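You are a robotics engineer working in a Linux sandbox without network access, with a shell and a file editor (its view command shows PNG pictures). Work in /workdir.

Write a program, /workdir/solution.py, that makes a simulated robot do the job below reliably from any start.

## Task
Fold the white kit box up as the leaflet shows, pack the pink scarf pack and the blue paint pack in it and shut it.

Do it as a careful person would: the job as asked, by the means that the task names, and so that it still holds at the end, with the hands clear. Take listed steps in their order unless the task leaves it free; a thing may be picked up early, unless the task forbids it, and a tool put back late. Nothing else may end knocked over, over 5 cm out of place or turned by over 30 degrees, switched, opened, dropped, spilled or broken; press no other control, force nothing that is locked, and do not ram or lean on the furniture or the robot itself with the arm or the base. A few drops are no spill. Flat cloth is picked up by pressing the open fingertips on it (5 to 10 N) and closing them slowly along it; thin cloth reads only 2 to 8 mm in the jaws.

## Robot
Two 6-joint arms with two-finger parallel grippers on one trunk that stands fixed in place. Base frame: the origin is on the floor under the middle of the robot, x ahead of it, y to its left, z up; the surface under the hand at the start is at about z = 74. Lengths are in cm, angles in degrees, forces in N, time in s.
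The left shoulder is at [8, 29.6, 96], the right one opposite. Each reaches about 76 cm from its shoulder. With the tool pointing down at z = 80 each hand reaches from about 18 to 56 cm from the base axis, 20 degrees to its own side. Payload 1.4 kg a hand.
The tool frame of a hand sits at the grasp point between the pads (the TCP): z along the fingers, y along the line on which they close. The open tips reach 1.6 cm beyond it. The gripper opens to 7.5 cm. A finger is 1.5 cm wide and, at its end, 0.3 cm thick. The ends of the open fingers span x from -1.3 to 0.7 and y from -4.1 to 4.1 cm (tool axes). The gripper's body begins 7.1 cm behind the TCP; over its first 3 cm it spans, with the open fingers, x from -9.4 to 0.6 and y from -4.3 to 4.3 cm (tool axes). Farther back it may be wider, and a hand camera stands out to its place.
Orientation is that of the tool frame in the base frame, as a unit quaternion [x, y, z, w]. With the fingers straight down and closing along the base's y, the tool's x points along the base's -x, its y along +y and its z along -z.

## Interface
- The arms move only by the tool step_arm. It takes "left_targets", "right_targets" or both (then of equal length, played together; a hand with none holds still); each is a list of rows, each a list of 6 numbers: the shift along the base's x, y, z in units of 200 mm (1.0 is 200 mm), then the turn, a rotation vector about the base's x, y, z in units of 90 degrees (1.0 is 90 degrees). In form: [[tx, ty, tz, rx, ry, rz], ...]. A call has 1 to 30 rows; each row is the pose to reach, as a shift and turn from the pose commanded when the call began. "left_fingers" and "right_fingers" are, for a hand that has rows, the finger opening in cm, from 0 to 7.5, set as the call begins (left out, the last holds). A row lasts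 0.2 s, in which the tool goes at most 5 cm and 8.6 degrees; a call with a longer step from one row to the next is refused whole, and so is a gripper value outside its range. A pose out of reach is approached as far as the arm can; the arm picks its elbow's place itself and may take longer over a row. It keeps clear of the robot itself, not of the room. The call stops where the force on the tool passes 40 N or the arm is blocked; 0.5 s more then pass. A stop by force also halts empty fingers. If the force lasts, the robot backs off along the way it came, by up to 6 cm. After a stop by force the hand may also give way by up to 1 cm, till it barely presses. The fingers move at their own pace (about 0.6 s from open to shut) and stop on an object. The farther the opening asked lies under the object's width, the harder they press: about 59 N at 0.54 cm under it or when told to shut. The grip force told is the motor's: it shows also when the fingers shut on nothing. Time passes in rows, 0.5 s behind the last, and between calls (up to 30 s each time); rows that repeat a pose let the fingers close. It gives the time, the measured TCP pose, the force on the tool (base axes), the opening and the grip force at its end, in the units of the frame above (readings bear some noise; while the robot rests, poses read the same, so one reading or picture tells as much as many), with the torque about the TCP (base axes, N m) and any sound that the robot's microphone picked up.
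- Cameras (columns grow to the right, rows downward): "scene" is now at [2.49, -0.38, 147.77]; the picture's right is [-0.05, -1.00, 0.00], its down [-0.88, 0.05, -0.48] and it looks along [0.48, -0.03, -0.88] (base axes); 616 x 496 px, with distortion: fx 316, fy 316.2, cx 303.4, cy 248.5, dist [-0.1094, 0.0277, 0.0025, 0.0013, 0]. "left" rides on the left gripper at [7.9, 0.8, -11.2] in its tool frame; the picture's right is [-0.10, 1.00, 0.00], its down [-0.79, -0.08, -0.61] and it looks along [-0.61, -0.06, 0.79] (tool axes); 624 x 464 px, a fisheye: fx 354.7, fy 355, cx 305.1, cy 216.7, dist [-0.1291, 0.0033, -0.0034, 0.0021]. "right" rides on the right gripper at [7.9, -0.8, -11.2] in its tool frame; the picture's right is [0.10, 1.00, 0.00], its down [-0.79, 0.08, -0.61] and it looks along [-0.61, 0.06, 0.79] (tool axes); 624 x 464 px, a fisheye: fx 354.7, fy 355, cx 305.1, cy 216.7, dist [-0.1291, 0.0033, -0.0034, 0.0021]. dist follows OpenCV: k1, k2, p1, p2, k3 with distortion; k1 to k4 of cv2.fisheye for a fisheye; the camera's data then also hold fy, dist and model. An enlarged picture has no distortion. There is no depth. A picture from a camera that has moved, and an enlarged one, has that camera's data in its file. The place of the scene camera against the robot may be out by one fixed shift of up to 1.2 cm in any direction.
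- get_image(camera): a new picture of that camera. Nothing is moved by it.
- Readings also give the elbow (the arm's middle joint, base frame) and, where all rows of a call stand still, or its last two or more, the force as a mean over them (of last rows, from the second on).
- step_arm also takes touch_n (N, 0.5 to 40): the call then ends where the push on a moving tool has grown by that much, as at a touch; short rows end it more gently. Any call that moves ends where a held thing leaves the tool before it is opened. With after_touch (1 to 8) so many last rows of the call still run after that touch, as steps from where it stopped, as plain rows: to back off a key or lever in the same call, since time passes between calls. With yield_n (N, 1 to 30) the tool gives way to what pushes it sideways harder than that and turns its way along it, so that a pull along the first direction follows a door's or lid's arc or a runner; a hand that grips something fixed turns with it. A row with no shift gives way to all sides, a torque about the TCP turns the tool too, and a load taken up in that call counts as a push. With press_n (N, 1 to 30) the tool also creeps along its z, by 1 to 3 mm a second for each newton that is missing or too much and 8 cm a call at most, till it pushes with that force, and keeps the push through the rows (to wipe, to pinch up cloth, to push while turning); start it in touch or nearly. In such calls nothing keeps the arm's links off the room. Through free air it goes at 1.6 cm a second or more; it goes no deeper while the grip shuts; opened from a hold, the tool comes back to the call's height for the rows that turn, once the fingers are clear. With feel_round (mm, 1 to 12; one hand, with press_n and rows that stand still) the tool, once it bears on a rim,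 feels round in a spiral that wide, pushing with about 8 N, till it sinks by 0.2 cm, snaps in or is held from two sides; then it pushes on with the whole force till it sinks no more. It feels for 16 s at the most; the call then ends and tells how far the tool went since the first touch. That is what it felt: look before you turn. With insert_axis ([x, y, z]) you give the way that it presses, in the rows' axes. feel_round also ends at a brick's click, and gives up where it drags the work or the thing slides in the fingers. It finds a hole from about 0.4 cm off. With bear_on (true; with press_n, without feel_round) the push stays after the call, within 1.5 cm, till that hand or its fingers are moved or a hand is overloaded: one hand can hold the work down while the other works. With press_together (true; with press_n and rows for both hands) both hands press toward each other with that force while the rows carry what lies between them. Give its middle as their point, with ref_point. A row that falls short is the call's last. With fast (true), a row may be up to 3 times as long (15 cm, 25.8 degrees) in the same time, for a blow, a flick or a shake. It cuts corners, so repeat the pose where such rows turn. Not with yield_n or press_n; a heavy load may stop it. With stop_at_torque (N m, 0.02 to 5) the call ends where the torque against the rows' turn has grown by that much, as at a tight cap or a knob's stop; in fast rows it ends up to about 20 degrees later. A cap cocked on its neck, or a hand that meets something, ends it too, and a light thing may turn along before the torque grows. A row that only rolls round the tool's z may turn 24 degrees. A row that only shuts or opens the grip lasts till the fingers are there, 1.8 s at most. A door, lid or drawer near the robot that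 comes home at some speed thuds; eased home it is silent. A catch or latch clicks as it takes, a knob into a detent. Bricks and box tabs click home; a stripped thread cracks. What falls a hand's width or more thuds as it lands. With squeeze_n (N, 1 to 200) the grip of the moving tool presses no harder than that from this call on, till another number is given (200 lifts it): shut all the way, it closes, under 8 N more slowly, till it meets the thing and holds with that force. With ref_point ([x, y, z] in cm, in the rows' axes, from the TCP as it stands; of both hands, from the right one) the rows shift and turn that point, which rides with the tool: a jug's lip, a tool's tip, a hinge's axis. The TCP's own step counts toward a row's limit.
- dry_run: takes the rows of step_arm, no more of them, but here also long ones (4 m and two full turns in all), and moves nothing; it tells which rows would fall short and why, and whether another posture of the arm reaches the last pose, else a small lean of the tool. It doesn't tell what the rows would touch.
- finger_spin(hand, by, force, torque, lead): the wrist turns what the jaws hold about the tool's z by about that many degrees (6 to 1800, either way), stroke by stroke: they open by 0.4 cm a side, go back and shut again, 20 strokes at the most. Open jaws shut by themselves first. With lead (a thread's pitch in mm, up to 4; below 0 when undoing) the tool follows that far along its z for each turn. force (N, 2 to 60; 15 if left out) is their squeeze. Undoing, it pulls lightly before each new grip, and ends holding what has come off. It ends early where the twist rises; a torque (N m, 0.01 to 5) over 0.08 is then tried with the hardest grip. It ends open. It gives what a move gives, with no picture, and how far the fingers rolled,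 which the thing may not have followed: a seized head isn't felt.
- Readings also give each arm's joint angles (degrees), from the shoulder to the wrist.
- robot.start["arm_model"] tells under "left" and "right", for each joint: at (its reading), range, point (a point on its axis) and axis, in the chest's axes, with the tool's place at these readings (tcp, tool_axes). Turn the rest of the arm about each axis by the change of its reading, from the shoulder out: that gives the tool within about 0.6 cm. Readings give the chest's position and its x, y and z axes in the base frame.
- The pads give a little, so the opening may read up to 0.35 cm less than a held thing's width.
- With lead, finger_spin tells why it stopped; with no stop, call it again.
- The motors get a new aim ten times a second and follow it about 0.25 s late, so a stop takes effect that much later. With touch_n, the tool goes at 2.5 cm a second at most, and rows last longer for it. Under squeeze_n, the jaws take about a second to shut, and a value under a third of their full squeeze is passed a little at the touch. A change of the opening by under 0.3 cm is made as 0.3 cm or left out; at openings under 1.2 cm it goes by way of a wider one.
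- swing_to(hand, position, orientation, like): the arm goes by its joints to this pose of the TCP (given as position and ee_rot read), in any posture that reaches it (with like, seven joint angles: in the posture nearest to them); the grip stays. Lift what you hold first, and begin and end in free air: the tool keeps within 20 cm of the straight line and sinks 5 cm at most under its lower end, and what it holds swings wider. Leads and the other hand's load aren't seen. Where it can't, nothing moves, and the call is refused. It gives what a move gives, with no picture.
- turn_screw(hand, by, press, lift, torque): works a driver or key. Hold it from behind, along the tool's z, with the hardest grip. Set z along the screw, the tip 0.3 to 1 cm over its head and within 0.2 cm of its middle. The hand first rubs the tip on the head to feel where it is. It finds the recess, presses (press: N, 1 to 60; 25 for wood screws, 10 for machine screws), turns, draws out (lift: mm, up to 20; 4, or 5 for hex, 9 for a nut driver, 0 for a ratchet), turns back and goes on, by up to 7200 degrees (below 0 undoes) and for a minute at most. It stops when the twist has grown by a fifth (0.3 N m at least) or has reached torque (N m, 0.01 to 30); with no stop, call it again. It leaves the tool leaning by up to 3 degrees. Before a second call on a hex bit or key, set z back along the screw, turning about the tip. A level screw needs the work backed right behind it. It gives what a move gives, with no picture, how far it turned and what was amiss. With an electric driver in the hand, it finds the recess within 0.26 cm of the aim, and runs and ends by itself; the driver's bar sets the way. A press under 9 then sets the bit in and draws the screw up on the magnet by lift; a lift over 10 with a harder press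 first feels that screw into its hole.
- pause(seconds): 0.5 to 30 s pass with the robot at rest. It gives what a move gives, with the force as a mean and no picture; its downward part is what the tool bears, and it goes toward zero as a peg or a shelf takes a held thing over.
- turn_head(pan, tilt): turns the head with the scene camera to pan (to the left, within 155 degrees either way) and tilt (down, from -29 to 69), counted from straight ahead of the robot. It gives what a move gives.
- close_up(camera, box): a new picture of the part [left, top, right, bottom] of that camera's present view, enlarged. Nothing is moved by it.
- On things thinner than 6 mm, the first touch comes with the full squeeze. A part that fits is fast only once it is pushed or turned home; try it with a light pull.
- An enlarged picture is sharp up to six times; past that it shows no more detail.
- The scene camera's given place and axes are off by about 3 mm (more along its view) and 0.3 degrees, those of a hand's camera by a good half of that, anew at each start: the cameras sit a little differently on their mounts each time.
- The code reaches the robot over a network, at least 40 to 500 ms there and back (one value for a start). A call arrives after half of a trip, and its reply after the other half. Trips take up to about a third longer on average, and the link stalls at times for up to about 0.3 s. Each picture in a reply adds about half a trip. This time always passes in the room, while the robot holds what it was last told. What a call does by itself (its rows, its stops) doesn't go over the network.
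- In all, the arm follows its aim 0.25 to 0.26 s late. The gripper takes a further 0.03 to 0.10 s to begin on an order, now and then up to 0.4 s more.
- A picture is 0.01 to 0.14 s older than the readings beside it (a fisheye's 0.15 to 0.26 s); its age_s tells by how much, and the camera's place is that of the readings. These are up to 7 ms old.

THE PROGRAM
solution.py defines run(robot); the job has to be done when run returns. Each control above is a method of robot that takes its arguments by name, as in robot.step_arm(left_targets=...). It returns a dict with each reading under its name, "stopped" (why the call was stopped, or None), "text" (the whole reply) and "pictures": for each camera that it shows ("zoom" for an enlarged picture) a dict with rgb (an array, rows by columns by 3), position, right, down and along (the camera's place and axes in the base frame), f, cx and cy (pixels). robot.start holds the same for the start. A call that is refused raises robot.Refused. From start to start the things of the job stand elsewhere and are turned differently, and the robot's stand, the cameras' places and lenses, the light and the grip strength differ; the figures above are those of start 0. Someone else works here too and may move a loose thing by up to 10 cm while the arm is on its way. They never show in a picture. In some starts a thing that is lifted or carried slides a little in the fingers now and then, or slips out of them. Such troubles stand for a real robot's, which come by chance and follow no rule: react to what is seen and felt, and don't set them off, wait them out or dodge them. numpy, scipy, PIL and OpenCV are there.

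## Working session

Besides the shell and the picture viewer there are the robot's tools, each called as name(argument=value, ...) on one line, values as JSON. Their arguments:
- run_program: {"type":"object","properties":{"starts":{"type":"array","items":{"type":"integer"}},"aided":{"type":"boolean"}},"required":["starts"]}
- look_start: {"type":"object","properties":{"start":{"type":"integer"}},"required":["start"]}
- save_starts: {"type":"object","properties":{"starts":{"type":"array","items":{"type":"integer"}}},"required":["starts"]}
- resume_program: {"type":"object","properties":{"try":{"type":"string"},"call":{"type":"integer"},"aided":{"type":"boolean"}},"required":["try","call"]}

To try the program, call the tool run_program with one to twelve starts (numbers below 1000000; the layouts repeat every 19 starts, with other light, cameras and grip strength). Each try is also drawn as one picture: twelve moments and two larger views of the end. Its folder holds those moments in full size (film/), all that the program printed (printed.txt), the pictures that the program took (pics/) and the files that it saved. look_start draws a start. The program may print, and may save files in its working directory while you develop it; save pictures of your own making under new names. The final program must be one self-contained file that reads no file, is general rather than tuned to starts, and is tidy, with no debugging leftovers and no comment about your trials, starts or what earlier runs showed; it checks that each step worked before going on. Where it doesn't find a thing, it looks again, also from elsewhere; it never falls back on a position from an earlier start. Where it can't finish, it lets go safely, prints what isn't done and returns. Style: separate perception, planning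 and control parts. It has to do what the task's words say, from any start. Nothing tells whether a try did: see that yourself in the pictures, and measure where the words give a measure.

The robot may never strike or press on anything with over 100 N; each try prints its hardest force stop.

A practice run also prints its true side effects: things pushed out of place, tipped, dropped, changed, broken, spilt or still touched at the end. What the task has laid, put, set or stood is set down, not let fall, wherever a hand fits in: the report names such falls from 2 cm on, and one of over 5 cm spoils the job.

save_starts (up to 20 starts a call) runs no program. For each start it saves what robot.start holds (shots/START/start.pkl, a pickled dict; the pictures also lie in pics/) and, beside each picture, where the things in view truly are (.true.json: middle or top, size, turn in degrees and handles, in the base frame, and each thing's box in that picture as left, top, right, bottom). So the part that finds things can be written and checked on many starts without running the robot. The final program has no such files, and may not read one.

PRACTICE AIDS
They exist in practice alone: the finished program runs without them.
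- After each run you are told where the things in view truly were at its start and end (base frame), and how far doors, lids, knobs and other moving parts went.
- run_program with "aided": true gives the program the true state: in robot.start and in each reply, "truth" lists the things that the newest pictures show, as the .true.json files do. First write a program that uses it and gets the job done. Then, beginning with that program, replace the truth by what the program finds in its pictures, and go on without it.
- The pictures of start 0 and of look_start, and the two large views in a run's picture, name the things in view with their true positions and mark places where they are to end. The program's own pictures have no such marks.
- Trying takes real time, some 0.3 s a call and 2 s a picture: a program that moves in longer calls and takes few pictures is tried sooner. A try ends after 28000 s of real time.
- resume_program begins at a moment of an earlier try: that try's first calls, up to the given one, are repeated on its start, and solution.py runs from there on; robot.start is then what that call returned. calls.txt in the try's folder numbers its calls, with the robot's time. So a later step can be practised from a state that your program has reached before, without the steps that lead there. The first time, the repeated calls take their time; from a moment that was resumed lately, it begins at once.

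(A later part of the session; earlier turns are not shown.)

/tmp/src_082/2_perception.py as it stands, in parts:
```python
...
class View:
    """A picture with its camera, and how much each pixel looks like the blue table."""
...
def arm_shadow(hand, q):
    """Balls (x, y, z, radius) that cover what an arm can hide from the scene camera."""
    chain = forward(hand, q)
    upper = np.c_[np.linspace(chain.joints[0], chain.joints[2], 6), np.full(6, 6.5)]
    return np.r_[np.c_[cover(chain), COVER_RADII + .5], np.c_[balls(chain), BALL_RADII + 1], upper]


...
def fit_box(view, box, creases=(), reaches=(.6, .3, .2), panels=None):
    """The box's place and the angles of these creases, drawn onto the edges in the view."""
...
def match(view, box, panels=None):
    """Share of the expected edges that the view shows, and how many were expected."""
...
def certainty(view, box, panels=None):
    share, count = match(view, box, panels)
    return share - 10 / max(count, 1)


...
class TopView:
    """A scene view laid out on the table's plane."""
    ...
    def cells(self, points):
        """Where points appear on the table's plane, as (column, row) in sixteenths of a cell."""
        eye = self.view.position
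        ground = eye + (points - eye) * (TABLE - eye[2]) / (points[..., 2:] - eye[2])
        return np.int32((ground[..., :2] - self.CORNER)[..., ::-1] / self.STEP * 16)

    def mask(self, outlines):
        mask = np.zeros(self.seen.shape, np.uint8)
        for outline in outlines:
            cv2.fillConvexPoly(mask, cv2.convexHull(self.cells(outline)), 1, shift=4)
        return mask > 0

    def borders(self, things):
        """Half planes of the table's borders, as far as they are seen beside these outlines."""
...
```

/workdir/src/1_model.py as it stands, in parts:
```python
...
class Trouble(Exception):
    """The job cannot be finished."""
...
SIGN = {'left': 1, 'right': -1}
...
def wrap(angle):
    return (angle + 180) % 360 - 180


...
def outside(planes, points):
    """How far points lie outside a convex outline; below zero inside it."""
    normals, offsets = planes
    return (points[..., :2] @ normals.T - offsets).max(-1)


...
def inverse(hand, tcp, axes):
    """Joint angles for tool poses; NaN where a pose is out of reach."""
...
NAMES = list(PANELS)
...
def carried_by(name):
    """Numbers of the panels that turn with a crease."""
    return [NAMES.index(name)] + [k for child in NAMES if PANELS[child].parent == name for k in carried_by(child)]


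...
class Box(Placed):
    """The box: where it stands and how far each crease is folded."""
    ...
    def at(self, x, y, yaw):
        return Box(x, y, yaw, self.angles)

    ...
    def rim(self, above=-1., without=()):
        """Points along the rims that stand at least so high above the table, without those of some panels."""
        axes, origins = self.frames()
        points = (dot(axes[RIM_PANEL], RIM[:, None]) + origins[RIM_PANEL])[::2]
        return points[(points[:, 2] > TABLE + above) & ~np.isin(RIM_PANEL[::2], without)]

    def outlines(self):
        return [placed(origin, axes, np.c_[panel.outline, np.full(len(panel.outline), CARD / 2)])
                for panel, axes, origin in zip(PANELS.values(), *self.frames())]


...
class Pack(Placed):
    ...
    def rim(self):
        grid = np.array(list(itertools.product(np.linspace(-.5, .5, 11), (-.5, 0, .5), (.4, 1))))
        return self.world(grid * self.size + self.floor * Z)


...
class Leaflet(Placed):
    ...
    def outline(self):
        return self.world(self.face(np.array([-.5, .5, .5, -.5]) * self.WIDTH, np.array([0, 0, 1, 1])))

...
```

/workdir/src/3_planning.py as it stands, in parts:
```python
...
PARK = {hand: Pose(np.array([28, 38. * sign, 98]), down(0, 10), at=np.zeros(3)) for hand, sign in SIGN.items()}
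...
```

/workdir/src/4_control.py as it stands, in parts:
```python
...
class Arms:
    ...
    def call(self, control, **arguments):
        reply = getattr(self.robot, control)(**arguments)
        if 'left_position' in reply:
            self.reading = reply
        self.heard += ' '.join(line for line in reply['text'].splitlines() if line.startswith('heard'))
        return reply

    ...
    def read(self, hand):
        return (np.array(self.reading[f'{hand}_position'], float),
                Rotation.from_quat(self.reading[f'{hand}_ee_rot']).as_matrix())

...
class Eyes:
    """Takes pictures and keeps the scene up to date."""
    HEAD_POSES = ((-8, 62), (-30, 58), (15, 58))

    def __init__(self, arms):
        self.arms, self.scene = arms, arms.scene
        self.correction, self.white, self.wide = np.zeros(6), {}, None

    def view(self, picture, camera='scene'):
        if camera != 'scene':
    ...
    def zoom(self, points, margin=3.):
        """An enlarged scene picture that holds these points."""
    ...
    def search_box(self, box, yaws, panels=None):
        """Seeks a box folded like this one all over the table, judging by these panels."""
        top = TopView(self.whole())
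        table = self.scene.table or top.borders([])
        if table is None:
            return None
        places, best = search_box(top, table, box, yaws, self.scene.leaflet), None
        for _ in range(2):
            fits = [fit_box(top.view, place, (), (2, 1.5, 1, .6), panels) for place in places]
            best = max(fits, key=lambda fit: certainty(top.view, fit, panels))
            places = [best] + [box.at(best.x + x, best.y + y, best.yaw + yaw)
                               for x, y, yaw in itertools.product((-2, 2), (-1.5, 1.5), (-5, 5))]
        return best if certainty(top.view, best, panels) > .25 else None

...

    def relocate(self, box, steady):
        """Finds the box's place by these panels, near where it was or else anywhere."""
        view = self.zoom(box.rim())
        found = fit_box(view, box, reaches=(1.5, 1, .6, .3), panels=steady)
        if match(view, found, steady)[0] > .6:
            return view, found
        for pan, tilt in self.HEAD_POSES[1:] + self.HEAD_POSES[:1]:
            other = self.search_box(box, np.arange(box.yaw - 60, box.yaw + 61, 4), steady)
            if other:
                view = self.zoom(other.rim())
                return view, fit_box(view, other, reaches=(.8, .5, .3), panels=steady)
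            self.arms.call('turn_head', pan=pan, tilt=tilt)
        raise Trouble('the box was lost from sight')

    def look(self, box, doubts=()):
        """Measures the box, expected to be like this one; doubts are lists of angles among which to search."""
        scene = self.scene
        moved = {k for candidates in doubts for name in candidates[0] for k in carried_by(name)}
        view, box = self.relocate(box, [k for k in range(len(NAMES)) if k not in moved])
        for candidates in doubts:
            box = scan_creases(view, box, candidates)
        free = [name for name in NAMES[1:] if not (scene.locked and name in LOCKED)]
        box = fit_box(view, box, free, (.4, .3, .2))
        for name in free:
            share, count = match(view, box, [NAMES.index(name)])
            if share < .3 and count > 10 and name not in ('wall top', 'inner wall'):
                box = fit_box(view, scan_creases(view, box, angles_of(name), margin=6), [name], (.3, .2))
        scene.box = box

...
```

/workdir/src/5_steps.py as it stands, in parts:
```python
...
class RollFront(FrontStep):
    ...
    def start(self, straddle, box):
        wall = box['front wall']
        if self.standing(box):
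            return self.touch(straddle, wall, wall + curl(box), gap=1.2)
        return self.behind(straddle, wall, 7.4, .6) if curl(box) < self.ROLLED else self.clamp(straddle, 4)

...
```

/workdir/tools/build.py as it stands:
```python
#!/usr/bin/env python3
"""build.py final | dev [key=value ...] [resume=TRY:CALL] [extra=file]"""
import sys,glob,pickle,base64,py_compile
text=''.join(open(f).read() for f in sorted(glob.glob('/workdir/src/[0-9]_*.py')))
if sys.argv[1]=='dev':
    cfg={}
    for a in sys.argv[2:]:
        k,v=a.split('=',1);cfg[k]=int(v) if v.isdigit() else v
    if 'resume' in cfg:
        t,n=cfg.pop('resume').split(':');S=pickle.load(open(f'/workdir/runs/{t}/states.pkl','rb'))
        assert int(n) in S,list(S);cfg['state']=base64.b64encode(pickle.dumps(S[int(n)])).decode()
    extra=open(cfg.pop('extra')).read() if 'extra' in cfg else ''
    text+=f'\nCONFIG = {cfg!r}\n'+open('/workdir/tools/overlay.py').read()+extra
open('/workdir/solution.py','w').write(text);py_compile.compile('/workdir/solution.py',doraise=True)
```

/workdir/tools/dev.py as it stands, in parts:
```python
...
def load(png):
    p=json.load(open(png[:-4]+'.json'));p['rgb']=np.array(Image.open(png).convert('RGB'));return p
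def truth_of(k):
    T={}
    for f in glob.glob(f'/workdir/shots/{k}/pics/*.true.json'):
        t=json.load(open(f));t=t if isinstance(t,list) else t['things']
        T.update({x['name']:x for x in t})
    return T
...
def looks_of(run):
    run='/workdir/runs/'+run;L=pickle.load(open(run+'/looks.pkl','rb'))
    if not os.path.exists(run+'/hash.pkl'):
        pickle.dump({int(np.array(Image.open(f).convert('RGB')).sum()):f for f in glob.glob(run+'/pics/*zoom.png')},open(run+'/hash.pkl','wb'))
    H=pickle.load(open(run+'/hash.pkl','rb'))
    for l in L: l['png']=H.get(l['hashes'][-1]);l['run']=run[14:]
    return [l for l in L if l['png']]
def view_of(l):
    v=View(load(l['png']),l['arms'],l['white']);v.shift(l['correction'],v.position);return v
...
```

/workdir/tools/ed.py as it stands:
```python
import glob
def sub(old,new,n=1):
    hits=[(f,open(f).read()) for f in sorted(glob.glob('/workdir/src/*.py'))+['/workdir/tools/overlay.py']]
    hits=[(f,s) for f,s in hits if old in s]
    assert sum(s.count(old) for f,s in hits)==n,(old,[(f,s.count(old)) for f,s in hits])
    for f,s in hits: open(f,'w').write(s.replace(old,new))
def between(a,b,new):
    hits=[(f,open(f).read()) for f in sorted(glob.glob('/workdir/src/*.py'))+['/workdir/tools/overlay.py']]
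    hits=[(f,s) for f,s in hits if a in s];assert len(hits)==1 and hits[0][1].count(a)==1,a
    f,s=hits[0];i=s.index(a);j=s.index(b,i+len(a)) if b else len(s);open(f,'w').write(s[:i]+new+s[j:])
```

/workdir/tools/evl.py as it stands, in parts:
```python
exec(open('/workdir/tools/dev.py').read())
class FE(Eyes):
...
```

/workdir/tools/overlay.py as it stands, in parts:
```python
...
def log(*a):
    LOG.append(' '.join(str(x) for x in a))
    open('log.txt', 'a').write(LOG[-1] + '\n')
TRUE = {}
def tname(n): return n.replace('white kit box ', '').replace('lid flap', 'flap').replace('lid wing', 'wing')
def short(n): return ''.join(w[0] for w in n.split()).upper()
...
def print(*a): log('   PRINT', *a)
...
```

```bash
cd /workdir && cat > /tmp/ts.py <<'EOF'
exec(open('tools/dev.py').read())
if len(sys.argv)>1: exec(open(sys.argv[1]).read())
cases=[]
for k in range(19):
    st=pickle.load(open(f'shots/{k}/start.pkl','rb'));T=truth_of(k)['white kit box']
    sh=np.concatenate([arm_shadow(h,inverse(h,np.array(st[h+'_position']),Rotation.from_quat(st[h+'_ee_rot']).as_matrix())) for h in SIGN])
    cases.append((k,View(st['pictures']['scene'],sh),T))
sh=np.concatenate([arm_shadow(h,inverse(h,PARK[h].point,PARK[h].axes)) for h in SIGN])
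for k in range(4): cases.append((f'p{k}',View(load(glob.glob(f'runs/083_start{k}/pics/00[3-5]_scene.png')[0]),sh),truth_of(k)['white kit box']))
for k,v,T in cases:
    t=time.time();top=TopView(v);table=top.borders([]);P=search_box(top,table,Box(0,0,0),range(-180,180,4),None,12);t=time.time()-t
    ok=[np.hypot(b.x-T['centre'][0],b.y-T['centre'][1])<3 and abs(wrap(b.yaw+90-T['yaw']))<7 for b in P]
    F=[fit_box(v,b,(),(2,1.5,1,.6)) for b in P[:6]];C=np.array([certainty(v,f) for f in F])
    f=fit_box(v,Box(*T['centre'][:2],T['yaw']-90),(),(2,1.5,1,.6))
    print(k,'rank',ok.index(True) if any(ok) else None,C,'true %.2f %d'%match(v,f),'%.1fs'%t)
EOF
python3 /tmp/ts.py
cat > /tmp/s2.py <<'EOF'
def search_box(top, table, box, yaws, leaflet, count=6):
    def slopes(image):
        return np.gradient(cv2.GaussianBlur(np.float32(image), (0, 0), 1.2))

    inner = ndimage.binary_erosion(top.seen, iterations=3)
    other = top.seen & ((top.light < np.log(90)) | top.mask([leaflet.outline()] if leaflet else []))
    against = np.maximum.reduce([top.table, .3 * other, .1 * (outside(table, top.points) > 1)])
    images = [-inner * slope for slope in slopes(top.table)] + [-.1 * np.float32(against)]
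    middle, places = box.at(45, 0, 0), []
    for yaw in yaws:
        shape = top.mask(middle.at(middle.x, middle.y, yaw).outlines()) if 1 else 0
        anchor = tuple(int(k) for k in top.cells(middle.origin) // 16)
        score = sum(cv2.filter2D(np.float32(image), -1, np.float32(kernel), anchor=anchor, borderType=cv2.BORDER_CONSTANT)
                    for image, kernel in zip(images, [*slopes(shape), ndimage.binary_erosion(shape, iterations=2)]))
        best = np.unravel_index(score.argmax(), score.shape)
        places.append((score[best], *top.points[best][:2], yaw))
    chosen = []
    for _, x, y, yaw in sorted(places, reverse=True):
        if all(np.hypot(x - other.x, y - other.y) > 2 or abs(wrap(yaw - other.yaw)) > 8 for other in chosen):
            chosen.append(box.at(x, y, yaw))
    return chosen[:count]
EOF
sed -i 's/-inner \* slope/-1. * inner * slope/' /tmp/s2.py; python3 /tmp/ts.py /tmp/s2.py
```

```text
0 rank None [-10. -10. -10. -10. -10. -10.] true 0.98 173 1.4s
1 rank 0 [ 0.91  0.69  0.19 -0.15  0.91  0.05] true 0.96 183 1.3s
2 rank 2 [-0.07 -0.38  0.91  0.18 -0.23 -0.15] true 0.97 161 1.4s
3 rank 0 [ 0.94 -0.3  -0.34 -0.07 -0.55 -0.55] true 0.98 222 1.3s
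4 rank 0 [ 0.91  0.6  -0.56 -0.25 -0.28 -0.6 ] true 0.98 148 1.4s
5 rank 0 [ 0.92  0.6  -0.26 -0.15 -0.06 -0.03] true 0.97 196 1.3s
6 rank 0 [ 0.92 -0.06 -0.6  -0.37 -0.39 -0.36] true 0.97 194 1.4s
7 rank 0 [ 0.91 -0.44 -0.5  -0.52 -0.12 -0.53] true 0.97 178 1.3s
8 rank 0 [ 0.93 -0.58  0.67 -0.45 -0.67 -0.65] true 0.99 188 1.3s
9 rank 0 [ 0.92 -0.43 -0.29 -0.51 -0.57 -0.53] true 0.98 172 1.3s
10 rank 0 [ 0.92  0.62 -0.22 -0.3  -0.21 -0.26] true 0.99 154 1.3s
11 rank 0 [ 0.93  0.52 -0.12 -0.41 -0.29  0.2 ] true 0.98 191 1.3s
12 rank 0 [ 0.92 -0.1   0.56 -0.36 -0.46 -0.48] true 0.98 190 1.2s
13 rank 0 [ 0.94  0.32 -0.32 -0.2   0.49 -0.56] true 0.98 246 1.3s
14 rank 0 [ 0.93 -0.2   0.63 -0.51 -0.25 -0.42] true 0.98 197 1.2s
15 rank 0 [ 0.93 -0.26  0.66  0.93 -0.43 -0.44] true 0.98 219 1.4s
16 rank 0 [ 0.94  0.36  0.94 -0.13 -0.28  0.61] true 0.98 231 1.3s
17 rank 0 [ 0.93  0.42 -0.38 -0.24 -0.23 -0.35] true 0.97 229 1.4s
18 rank 0 [ 0.94 -0.08 -0.33 -0.33 -0.08 -0.49] true 0.99 214 1.2s
p0 rank 0 [ 0.95  0.18  0.15 -0.38 -0.4   0.35] true 0.99 264 1.3s
p1 rank 0 [ 0.93  0.67  0.07 -0.23  0.28 -0.41] true 0.97 241 1.3s
p2 rank None [ 0.14 -0.2  -0.01  0.17  0.21 -0.39] true 0.98 161 1.3s
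p3 rank 0 [ 0.95 -0.08 -0.3  -0.02 -0.05 -0.31] true 0.99 253 1.3s
0 rank 0 [0.92 0.32 0.18 0.14 0.82 0.79] true 0.98 173 1.6s
1 rank 0 [0.91 0.69 0.69 0.53 0.08 0.91] true 0.96 183 1.8s
2 rank 0 [0.91 0.66 0.59 0.35 0.21 0.13] true 0.97 161 1.9s
3 rank 0 [0.94 0.68 0.67 0.43 0.76 0.32] true 0.98 222 1.9s
4 rank 0 [0.91 0.63 0.52 0.6  0.82 0.82] true 0.98 148 1.9s
5 rank 0 [0.92 0.59 0.58 0.4  0.92 0.16] true 0.97 196 1.8s
6 rank 0 [0.92 0.64 0.64 0.67 0.67 0.57] true 0.97 194 1.8s
7 rank 0 [0.91 0.37 0.38 0.15 0.46 0.12] true 0.97 178 1.7s
8 rank 0 [0.93 0.6  0.23 0.68 0.59 0.67] true 0.99 188 1.7s
9 rank 0 [ 0.92  0.69  0.68 -0.07  0.92 -0.16] true 0.98 172 1.8s
10 rank 0 [0.92 0.62 0.39 0.6  0.79 0.76] true 0.99 154 1.7s
11 rank 0 [0.93 0.52 0.58 0.25 0.08 0.65] true 0.98 191 1.8s
12 rank 0 [0.92 0.56 0.08 0.3  0.8  0.65] true 0.98 190 1.8s
13 rank 0 [0.94 0.32 0.19 0.13 0.67 0.54] true 0.98 246 1.7s
14 rank 0 [0.93 0.63 0.32 0.49 0.46 0.47] true 0.98 197 1.7s
15 rank 0 [0.93 0.66 0.67 0.82 0.65 0.55] true 0.98 219 1.7s
16 rank 0 [0.94 0.63 0.3  0.8  0.76 0.69] true 0.98 231 1.9s
17 rank 0 [0.93 0.42 0.48 0.45 0.77 0.48] true 0.97 229 1.9s
18 rank 0 [ 0.94  0.41  0.94  0.67  0.28 -0.01] true 0.99 214 1.9s
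p0 rank 0 [0.95 0.69 0.32 0.68 0.15 0.68] true 0.99 264 1.8s
p1 rank 0 [0.93 0.67 0.19 0.93 0.22 0.27] true 0.97 241 1.6s
p2 rank 0 [0.91 0.64 0.62 0.44 0.24 0.19] true 0.98 161 1.6s
p3 rank 0 [0.95 0.69 0.59 0.28 0.3  0.21] true 0.99 253 1.8s
```

```bash
cd /workdir && cat > /tmp/e.py <<'EOF'
exec(open('tools/ed.py').read())
between("def search_box(top, table, box, yaws, leaflet, count=6):","        best = np.unravel_index(score.argmax(), score.shape)\n        places.append",'''def search_box(top, table, box, yaws, count=6):
    """The likeliest places of a box folded like this one: where its outline runs along the table's blue, none inside."""
    def slopes(image):
        return np.gradient(cv2.GaussianBlur(np.float32(image), (0, 0), 1.2))

    clear = ndimage.binary_erosion(top.seen, iterations=3)
    against = np.maximum.reduce([top.table, .3 * (top.seen & (top.light < np.log(90))), .1 * (outside(table, top.points) > 1)])
    images = [-slope * clear for slope in slopes(top.table)] + [-.1 * against]
    middle, places = box.at(45, 0, 0), []
    anchor = tuple(int(k) for k in top.cells(middle.origin) // 16)
    for yaw in yaws:
        shape = top.mask(middle.at(middle.x, middle.y, yaw).outlines())
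        score = sum(cv2.filter2D(np.float32(image), -1, np.float32(kernel), anchor=anchor, borderType=cv2.BORDER_CONSTANT)
                    for image, kernel in zip(images, [*slopes(shape), ndimage.binary_erosion(shape, iterations=2)]))
''')
sub("search_box(top, table, box, yaws, self.scene.leaflet), None","search_box(top, table, box, yaws), None")
between("    def relocate(self, box, steady):","    def look(self, box, doubts=()):",'''    def relocate(self, box, steady):
        """Finds the box's place by these panels, near where it was or else anywhere."""
        def closely(box):
            view = self.zoom(box.rim())
            found = fit_box(view, box, reaches=(1.5, 1, .6, .3), panels=steady)
            return certainty(view, found, steady), view, found

        sightings = [closely(box)]
        for pan, tilt in self.HEAD_POSES[1:] + self.HEAD_POSES[:1]:
            if sightings[0][0] < .75:
                other = self.search_box(box, np.arange(box.yaw - 60, box.yaw + 61, 4), steady)
                sightings += [closely(other)] if other else []
            sureness, view, found = max(sightings, key=lambda sighting: sighting[0])
            if sureness > .35:
                return view, found
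            self.arms.call('turn_head', pan=pan, tilt=tilt)
        raise Trouble('the box was lost from sight')

''')
EOF
python3 /tmp/e.py; cat > /tmp/t.py <<'EOF'
exec(open('tools/dev.py').read())
for run in ('083_start0','083_start1','083_start3','082_start16','089_start1'):
    out=[]
    for l in looks_of(run)[:32]:
        v=view_of(l);box=Box(*l['before']);moved={k for c in l['doubts'] for name in c[0] for k in carried_by(name)}
        steady=[k for k in range(len(NAMES)) if k not in moved]
        f=fit_box(v,box,reaches=(1.5,1,.6,.3),panels=steady);out.append('%.2f'%certainty(v,f,steady))
    print(run,' '.join(out))
EOF
python3 /tmp/t.py
```

```text
083_start0 0.94 0.95 0.94 0.94 0.94 0.94 0.92 0.93 0.93 0.93 0.93 0.92 0.94 0.94 0.94 0.95 0.95 0.95 0.89 0.90 0.90 0.88 0.88 0.89 0.87 0.87 0.84 0.85 0.87 0.84 0.84 0.89
083_start1 0.93 0.93 0.91 0.91 0.90 0.89 0.90 0.84 0.81 0.81 0.84 0.84 0.87 0.87 0.89 0.89 0.89 0.87 0.90 0.90 0.90 0.89 0.89 0.89 0.89 0.90 0.88 0.88 0.88 0.88 0.90 0.88
083_start3 0.83 0.83 0.77 0.77 0.82 0.81 0.94 0.94 0.94 0.93 0.92 0.92 0.92 0.92 0.93 0.93 0.93 0.83 0.85
082_start16 0.93 0.93 0.93 0.93 0.91 0.93 0.92 0.91 0.90 0.90 0.90 0.91 0.86 0.89 0.92
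089_start1 0.87 0.90 0.91 0.93 0.94
```

```bash
cd /workdir && sed -i 's/if sightings\[0\]\[0\] < .75:/if sightings[0][0] < .8:/' src/4_control.py && python3 tools/build.py dev tail=10
```

```text
(no output)
```

run_program(starts=[0,1,2,3], aided=true)

```text
start 0: the program ran to its end; ended at 1572 s after 798 calls; force stops 0; side effects: none; picture: runs/091_start0/film.png
truly, at the start (base frame, cm): white kit box middle [36.8, -5.8, 74.1], turned 119.0 degrees; pink scarf pack middle [50.2, 21.8, 75.0], turned -4.0 degrees; white kit box inside top [36.6, -5.8, 74.3], turned 119.0 degrees; blue paint pack middle [67.1, 11.8, 74.9], turned 146.0 degrees; white kit box back wall middle [27.4, -10.9, 74.1], turned to -0.0 degrees (shut 90.0, open 0.0); white kit box right back ear middle [22.0, -1.1, 74.1], turned to 0.0 degrees (shut 90.0, open 0.0); white kit box right side middle [31.4, 4.1, 74.1], turned to 0.0 degrees (shut 90.0, open 0.0); white kit box lid middle [18.5, -15.9, 74.1], turned to 0.0 degrees (shut 90.0, open 0.0); white kit box right lid wing middle [13.3, -7.1, 74.1], turned to 0.0 degrees (shut 90.0, open 0.0); white kit box right front ear middle [40.8, 9.2, 74.1], turned to -0.0 degrees (shut 90.0, open 0.0); white kit box left back ear middle [32.9, -20.7, 74.1], turned to 0.0 degrees (shut 90.0, open 0.0); white kit box left side middle [42.2, -15.6, 74.1], turned to 0.0 degrees (shut 90.0, open 0.0); white kit box left lid wing middle [23.1, -24.9, 74.1], turned to 0.0 degrees (shut 90.0, open 0.0); white kit box front wall middle [46.2, -0.6, 74.1], turned to -0.0 degrees (shut 90.0, open 0.0); white kit box wall top middle [48.7, 0.8, 74.1], turned to -0.0 degrees (shut 90.0, open 0.0); white kit box left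 front ear middle [51.6, -10.4, 74.1], turned to -0.0 degrees (shut 90.0, open 0.0)
truly, at the end (base frame, cm): white kit box middle [44.1, 11.3, 74.1], turned 156.0 degrees; pink scarf pack middle [47.5, 9.3, 75.3], turned -115.0 degrees; white kit box inside top [44.0, 11.1, 74.3], turned 156.0 degrees; blue paint pack middle [40.5, 12.8, 75.2], turned 65.0 degrees; white kit box right front ear middle [42.1, 20.8, 76.7], turned to 89.6 degrees (shut 90.0, open 0.0); kit box leaflet middle [54.9, -28.3, 87.3], turned -139.0 degrees; white kit box right side middle [36.2, 14.8, 76.7], turned to 89.7 degrees (shut 90.0, open 0.0); white kit box right lid wing middle [36.4, 14.2, 76.9], turned to 89.6 degrees (shut 90.0, open 0.0); white kit box wall top middle [47.3, 18.4, 79.3], turned to 83.2 degrees (shut 90.0, open 0.0); white kit box front wall middle [47.5, 18.7, 76.7], turned to 89.5 degrees (shut 90.0, open 0.0); white kit box inner wall middle [47.2, 18.1, 76.8], turned to 95.9 degrees (shut 90.0, open 0.0); white kit box lid flap middle [47.0, 17.7, 76.5], turned to 85.0 degrees (shut 90.0, open 0.0); white kit box lid middle [43.8, 10.6, 78.9], turned to 94.8 degrees (shut 90.0, open 0.0); white kit box right back ear middle [35.6, 6.5, 76.7], turned to 89.6 degrees (shut 90.0, open 0.0); white kit box back wall middle [40.7, 3.7, 76.7], turned to 87.7 degrees (shut 90.0, open 0.0); white kit box left lid wing middle [51.4, 7.4, 76.9], turned to 88.0 degrees (shut 90.0, open 0.0)
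truly, parts that move: white kit box back wall turns from 90 (shut) to 0 (open) degrees: -0 at the start, -4.8 to 90.5 on the way, 87.7 at the end; white kit box right back ear turns from 90 (shut) to 0 (open) degrees: 0 at the start, -25.2 to 149.6 on the way, 89.6 at the end; white kit box right side turns from 90 (shut) to 0 (open) degrees: 0 at the start, 0 to 145.3 on the way, 89.7 at the end; white kit box lid turns from 90 (shut) to 0 (open) degrees: 0 at the start, -0.9 to 94.8 on the way, 94.8 at the end; white kit box right lid wing turns from 90 (shut) to 0 (open) degrees: 0 at the start, -1.3 to 151.2 on the way, 89.6 at the end; white kit box right front ear turns from 90 (shut) to 0 (open) degrees: -0 at the start, -25.3 to 149.2 on the way, 89.6 at the end; white kit box left back ear turns from 90 (shut) to 0 (open) degrees: 0 at the start, -19.7 to 149.8 on the way, 87.7 at the end; white kit box left side turns from 90 (shut) to 0 (open) degrees: 0 at the start, 0 to 143.3 on the way, 89.7 at the end
 and shut.

start 1: the program ran to its end; ended at 1283 s after 704 calls; force stops 0; side effects: none; picture: runs/091_start1/film.png
truly, at the start (base frame, cm): white kit box middle [34.0, -1.7, 74.1], turned 152.0 degrees; pink scarf pack middle [58.5, 13.2, 75.0], turned 55.0 degrees; white kit box inside top [34.0, -1.9, 74.3], turned 152.0 degrees; blue paint pack middle [66.4, -2.8, 74.9], turned -13.0 degrees; white kit box back wall middle [29.0, -11.2, 74.1], turned to -0.0 degrees (shut 90.0, open 0.0); white kit box left back ear middle [38.9, -16.4, 74.1], turned to 0.0 degrees (shut 90.0, open 0.0); white kit box lid middle [24.1, -20.1, 74.1], turned to 0.0 degrees (shut 90.0, open 0.0); white kit box left lid wing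 middle [32.9, -25.2, 74.1], turned to 0.0 degrees (shut 90.0, open 0.0); white kit box right back ear middle [19.1, -5.8, 74.1], turned to 0.0 degrees (shut 90.0, open 0.0); white kit box left side middle [43.9, -7.0, 74.1], turned to 0.0 degrees (shut 90.0, open 0.0); white kit box right lid wing middle [15.0, -15.6, 74.1], turned to 0.0 degrees (shut 90.0, open 0.0); kit box leaflet middle [51.0, -28.3, 87.3], turned -131.0 degrees; white kit box right side middle [24.2, 3.6, 74.1], turned to 0.0 degrees (shut 90.0, open 0.0); white kit box lid flap middle [19.5, -28.7, 74.1], turned to 0.0 degrees (shut 90.0, open 0.0); white kit box front wall middle [39.1, 7.7, 74.1], turned to -0.0 degrees (shut 90.0, open 0.0); white kit box left front ear middle [49.0, 2.5, 74.1], turned to -0.0 degrees (shut 90.0, open 0.0)
truly, at the end (base frame, cm): white kit box middle [44.4, 10.3, 74.1], turned 160.0 degrees; pink scarf pack middle [47.3, 8.4, 75.3], turned 73.0 degrees; white kit box inside top [44.4, 10.2, 74.3], turned 160.0 degrees; blue paint pack middle [40.7, 11.5, 75.2], turned 72.0 degrees; kit box leaflet middle [51.0, -28.3, 87.3], turned -131.0 degrees; white kit box right front ear middle [41.8, 19.7, 76.7], turned to 89.6 degrees (shut 90.0, open 0.0); white kit box wall top middle [47.2, 17.7, 79.3], turned to 86.0 degrees (shut 90.0, open 0.0); white kit box right side middle [36.3, 13.4, 76.7], turned to 89.7 degrees (shut 90.0, open 0.0); white kit box right lid wing middle [36.5, 12.8, 76.9], turned to 88.1 degrees (shut 90.0, open 0.0); white kit box front wall middle [47.3, 18.0, 76.7], turned to 89.5 degrees (shut 90.0, open 0.0); white kit box inner wall middle [47.1, 17.3, 76.8], turned to 93.2 degrees (shut 90.0, open 0.0); white kit box lid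 flap middle [46.9, 16.9, 76.5], turned to 85.0 degrees (shut 90.0, open 0.0); white kit box lid middle [44.2, 9.7, 78.9], turned to 94.8 degrees (shut 90.0, open 0.0); white kit box right back ear middle [36.3, 5.0, 76.7], turned to 89.6 degrees (shut 90.0, open 0.0); white kit box back wall middle [41.6, 2.6, 76.7], turned to 87.7 degrees (shut 90.0, open 0.0); white kit box left lid wing middle [52.0, 7.0, 76.9], turned to 88.9 degrees (shut 90.0, open 0.0)
truly, parts that move: white kit box back wall turns from 90 (shut) to 0 (open) degrees: -0 at the start, -5.8 to 90.5 on the way, 87.7 at the end; white kit box left back ear turns from 90 (shut) to 0 (open) degrees: 0 at the start, -24.9 to 147.9 on the way, 86.7 at the end; white kit box lid turns from 90 (shut) to 0 (open) degrees: 0 at the start, -0.4 to 94.8 on the way, 94.8 at the end; white kit box left lid wing turns from 90 (shut) to 0 (open) degrees: 0 at the start, 0 to 150.3 on the way, 88.9 at the end; white kit box right back ear turns from 90 (shut) to 0 (open) degrees: 0 at the start, -14.3 to 148.9 on the way, 89.6 at the end; white kit box left side turns from 90 (shut) to 0 (open) degrees: 0 at the start, 0 to 145.2 on the way, 89.7 at the end; white kit box right lid wing turns from 90 (shut) to 0 (open) degrees: 0 at the start, -1.6 to 148.7 on the way, 88.1 at the end; white kit box right side turns from 90 (shut) to 0 (open) degrees: 0 at the start, 0 to 140.7 on the way, 89.7 at the end
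 and shut.

start 2: the program ran to its end; ended at 228 s after 135 calls; force stops 0; side effects: none; picture: runs/091_start2/film.png
truly, at the start (base frame, cm): white kit box middle [30.8, -15.2, 74.1], turned 140.0 degrees; pink scarf pack middle [40.7, 10.3, 75.0], turned 8.0 degrees; white kit box inside top [30.7, -15.3, 74.3], turned 140.0 degrees; blue paint pack middle [58.4, 0.1, 74.9], turned 98.0 degrees; kit box leaflet middle [47.5, -31.2, 87.3], turned -130.0 degrees; white kit box left side middle [39.4, -22.3, 74.1], turned to -0.0 degrees (shut 90.0, open 0.0); white kit box left back ear middle [32.5, -30.5, 74.1], turned to 0.0 degrees (shut 90.0, open 0.0); white kit box back wall middle [23.9, -23.4, 74.1], turned to 0.0 degrees (shut 90.0, open 0.0); white kit box left front ear middle [46.3, -14.1, 74.2], turned to -0.0 degrees (shut 90.0, open 0.0); white kit box front wall middle [37.6, -6.9, 74.1], turned to -0.0 degrees (shut 90.0, open 0.0); white kit box right side middle [22.2, -8.0, 74.1], turned to -0.0 degrees (shut 90.0, open 0.0); white kit box left lid wing middle [25.0, -38.0, 74.1], turned to 0.0 degrees (shut 90.0, open 0.0); white kit box lid middle [17.4, -31.2, 74.1], turned to 0.0 degrees (shut 90.0, open 0.0); white kit box right back ear middle [15.3, -16.2, 74.1], turned to 0.0 degrees (shut 90.0, open 0.0); white kit box wall top middle [39.5, -4.7, 74.1], turned to -0.0 degrees (shut 90.0, open 0.0); white kit box inner wall middle [41.3, -2.5, 74.1], turned to 0.0 degrees (shut 90.0, open 0.0)
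truly, at the end (base frame, cm): white kit box middle [31.1, -15.5, 74.1], turned 140.0 degrees; pink scarf pack middle [40.7, 10.3, 75.0], turned 8.0 degrees; white kit box inside top [31.0, -15.6, 74.3], turned 140.0 degrees; blue paint pack middle [58.4, 0.1, 74.9], turned 98.0 degrees; white kit box left lid wing middle [25.3, -38.4, 74.2], turned to 0.4 degrees (shut 90.0, open 0.0); white kit box left back ear middle [32.9, -30.9, 74.2], turned to 0.2 degrees (shut 90.0, open 0.0); kit box leaflet middle [48.4, -32.2, 87.3], turned -130.0 degrees; white kit box lid middle [17.7, -31.6, 74.2], turned to -0.0 degrees (shut 90.0, open 0.0); white kit box back wall middle [24.2, -23.8, 74.2], turned to 0.0 degrees (shut 90.0, open 0.0); white kit box lid flap middle [11.5, -39.1, 74.2], turned to 0.0 degrees (shut 90.0, open 0.0); white kit box left side middle [39.7, -22.7, 74.2], turned to 1.1 degrees (shut 90.0, open 0.0); white kit box right back ear middle [17.1, -17.7, 76.7], turned to -11.0 degrees (shut 90.0, open 0.0); white kit box right side middle [24.3, -9.9, 76.7], turned to 87.2 degrees (shut 90.0, open 0.0); white kit box left front ear middle [46.5, -14.4, 74.2], turned to 0.2 degrees (shut 90.0, open 0.0); white kit box front wall middle [37.9, -7.3, 74.2], turned to 0.2 degrees (shut 90.0, open 0.0); white kit box wall top middle [39.8, -5.0, 74.2], turned to -0.0 degrees (shut 90.0, open 0.0)
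truly, parts that move: white kit box left side turns from 90 (shut) to 0 (open) degrees: -0 at the start, -0 to 1.3 on the way, 1.1 at the end; white kit box left back ear turns from 90 (shut) to 0 (open) degrees: 0 at the start, 0 to 0.2 on the way, 0.2 at the end; white kit box back wall turns from 90 (shut) to 0 (open) degrees: 0 at the start, -0.3 to 0.1 on the way, 0 at the end; white kit box left front ear turns from 90 (shut) to 0 (open) degrees: -0 at the start, -0 to 0.2 on the way, 0.2 at the end; white kit box front wall turns from 90 (shut) to 0 (open) degrees: -0 at the start, -0 to 0.4 on the way, 0.2 at the end; white kit box right side turns from 90 (shut) to 0 (open) degrees: -0 at the start, -0 to 146.7 on the way, 87.2 at the end; white kit box left lid wing turns from 90 (shut) to 0 (open) degrees: 0 at the start, 0 to 0.4 on the way, 0.4 at the end; white kit box lid turns from 90 (shut) to 0 (open) degrees: 0 at the start, -0.1 to 0.1 on the way, -0 at the end
ld the lef

start 3: the program ran to its end; ended at 1439 s after 822 calls; force stops 0; side effects: none; picture: runs/091_start3/film.png
truly, at the start (base frame, cm): white kit box middle [37.0, -15.9, 74.1], turned 117.0 degrees; pink scarf pack middle [47.4, 8.2, 75.0], turned -151.0 degrees; white kit box inside top [36.9, -16.0, 74.3], turned 117.0 degrees; blue paint pack middle [64.7, 6.3, 74.9], turned -66.0 degrees; white kit box back wall middle [27.5, -20.8, 74.1], turned to -0.0 degrees (shut 90.0, open 0.0); white kit box left back ear middle [32.7, -30.8, 74.1], turned to 0.0 degrees (shut 90.0, open 0.0); white kit box left side middle [42.2, -25.9, 74.1], turned to 0.0 degrees (shut 90.0, open 0.0); white kit box lid middle [18.4, -25.5, 74.1], turned to 0.0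 degrees (shut 90.0, open 0.0); white kit box left lid wing middle [22.8, -34.7, 74.1], turned to 0.0 degrees (shut 90.0, open 0.0); white kit box right back ear middle [22.4, -10.9, 74.1], turned to 0.0 degrees (shut 90.0, open 0.0); white kit box right side middle [31.9, -6.0, 74.1], turned to 0.0 degrees (shut 90.0, open 0.0); kit box leaflet middle [46.4, -44.2, 87.3], turned -140.0 degrees; white kit box right lid wing middle [13.5, -16.6, 74.1], turned to 0.0 degrees (shut 90.0, open 0.0); white kit box front wall middle [46.5, -11.0, 74.1], turned to -0.0 degrees (shut 90.0, open 0.0); white kit box left front ear middle [51.7, -20.9, 74.1], turned to -0.0 degrees (shut 90.0, open 0.0); white kit box wall top middle [49.1, -9.7, 74.1], turned to -0.0 degrees (shut 90.0, open 0.0)
truly, at the end (base frame, cm): white kit box middle [43.6, -2.8, 74.1], turned 154.0 degrees; pink scarf pack middle [40.2, -1.5, 75.3], turned 65.0 degrees; blue paint pack middle [47.0, -4.6, 75.2], turned -116.0 degrees; kit box leaflet middle [46.4, -44.2, 87.3], turned -140.0 degrees; white kit box back wall middle [40.0, -10.3, 76.7], turned to 87.7 degrees (shut 90.0, open 0.0); white kit box left back ear middle [45.4, -12.4, 76.7], turned to 89.5 degrees (shut 90.0, open 0.0); white kit box right back ear middle [34.9, -7.3, 76.7], turned to 89.5 degrees (shut 90.0, open 0.0); white kit box right front ear middle [41.9, 6.7, 76.7], turned to 89.6 degrees (shut 90.0, open 0.0); white kit box lid middle [43.3, -3.5, 78.9], turned to 94.8 degrees (shut 90.0, open 0.0); white kit box wall top middle [47.0, 4.2, 79.3], turned to 83.6 degrees (shut 90.0, open 0.0); white kit box right side middle [35.8, 1.0, 76.7], turned to 89.7 degrees (shut 90.0, open 0.0); white kit box right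 lid wing middle [36.0, 0.4, 76.9], turned to 88.0 degrees (shut 90.0, open 0.0); white kit box front wall middle [47.2, 4.5, 76.7], turned to 89.5 degrees (shut 90.0, open 0.0); white kit box inner wall middle [46.9, 3.9, 76.8], turned to 95.6 degrees (shut 90.0, open 0.0); white kit box left lid wing middle [50.8, -6.8, 76.9], turned to 88.3 degrees (shut 90.0, open 0.0); white kit box lid flap middle [46.7, 3.5, 76.5], turned to 85.0 degrees (shut 90.0, open 0.0)
truly, parts that move: white kit box back wall turns from 90 (shut) to 0 (open) degrees: -0 at the start, -7.4 to 90.5 on the way, 87.7 at the end; white kit box left back ear turns from 90 (shut) to 0 (open) degrees: 0 at the start, -16.3 to 148 on the way, 89.5 at the end; white kit box left side turns from 90 (shut) to 0 (open) degrees: 0 at the start, 0 to 141 on the way, 89.7 at the end; white kit box lid turns from 90 (shut) to 0 (open) degrees: 0 at the start, -1.7 to 94.8 on the way, 94.8 at the end; white kit box left lid wing turns from 90 (shut) to 0 (open) degrees: 0 at the start, 0 to 149 on the way, 88.3 at the end; white kit box right back ear turns from 90 (shut) to 0 (open) degrees: 0 at the start, -27.9 to 149.2 on the way, 89.5 at the end; white kit box right side turns from 90 (shut) to 0 (open) degrees: 0 at the start, 0 to 146.4 on the way, 89.7 at the end; white kit box right lid wing turns from 90 (shut) to 0 (open) degrees: 0 at the start, 0 to 148.5 on the way, 88 at the end
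 and shut.
```

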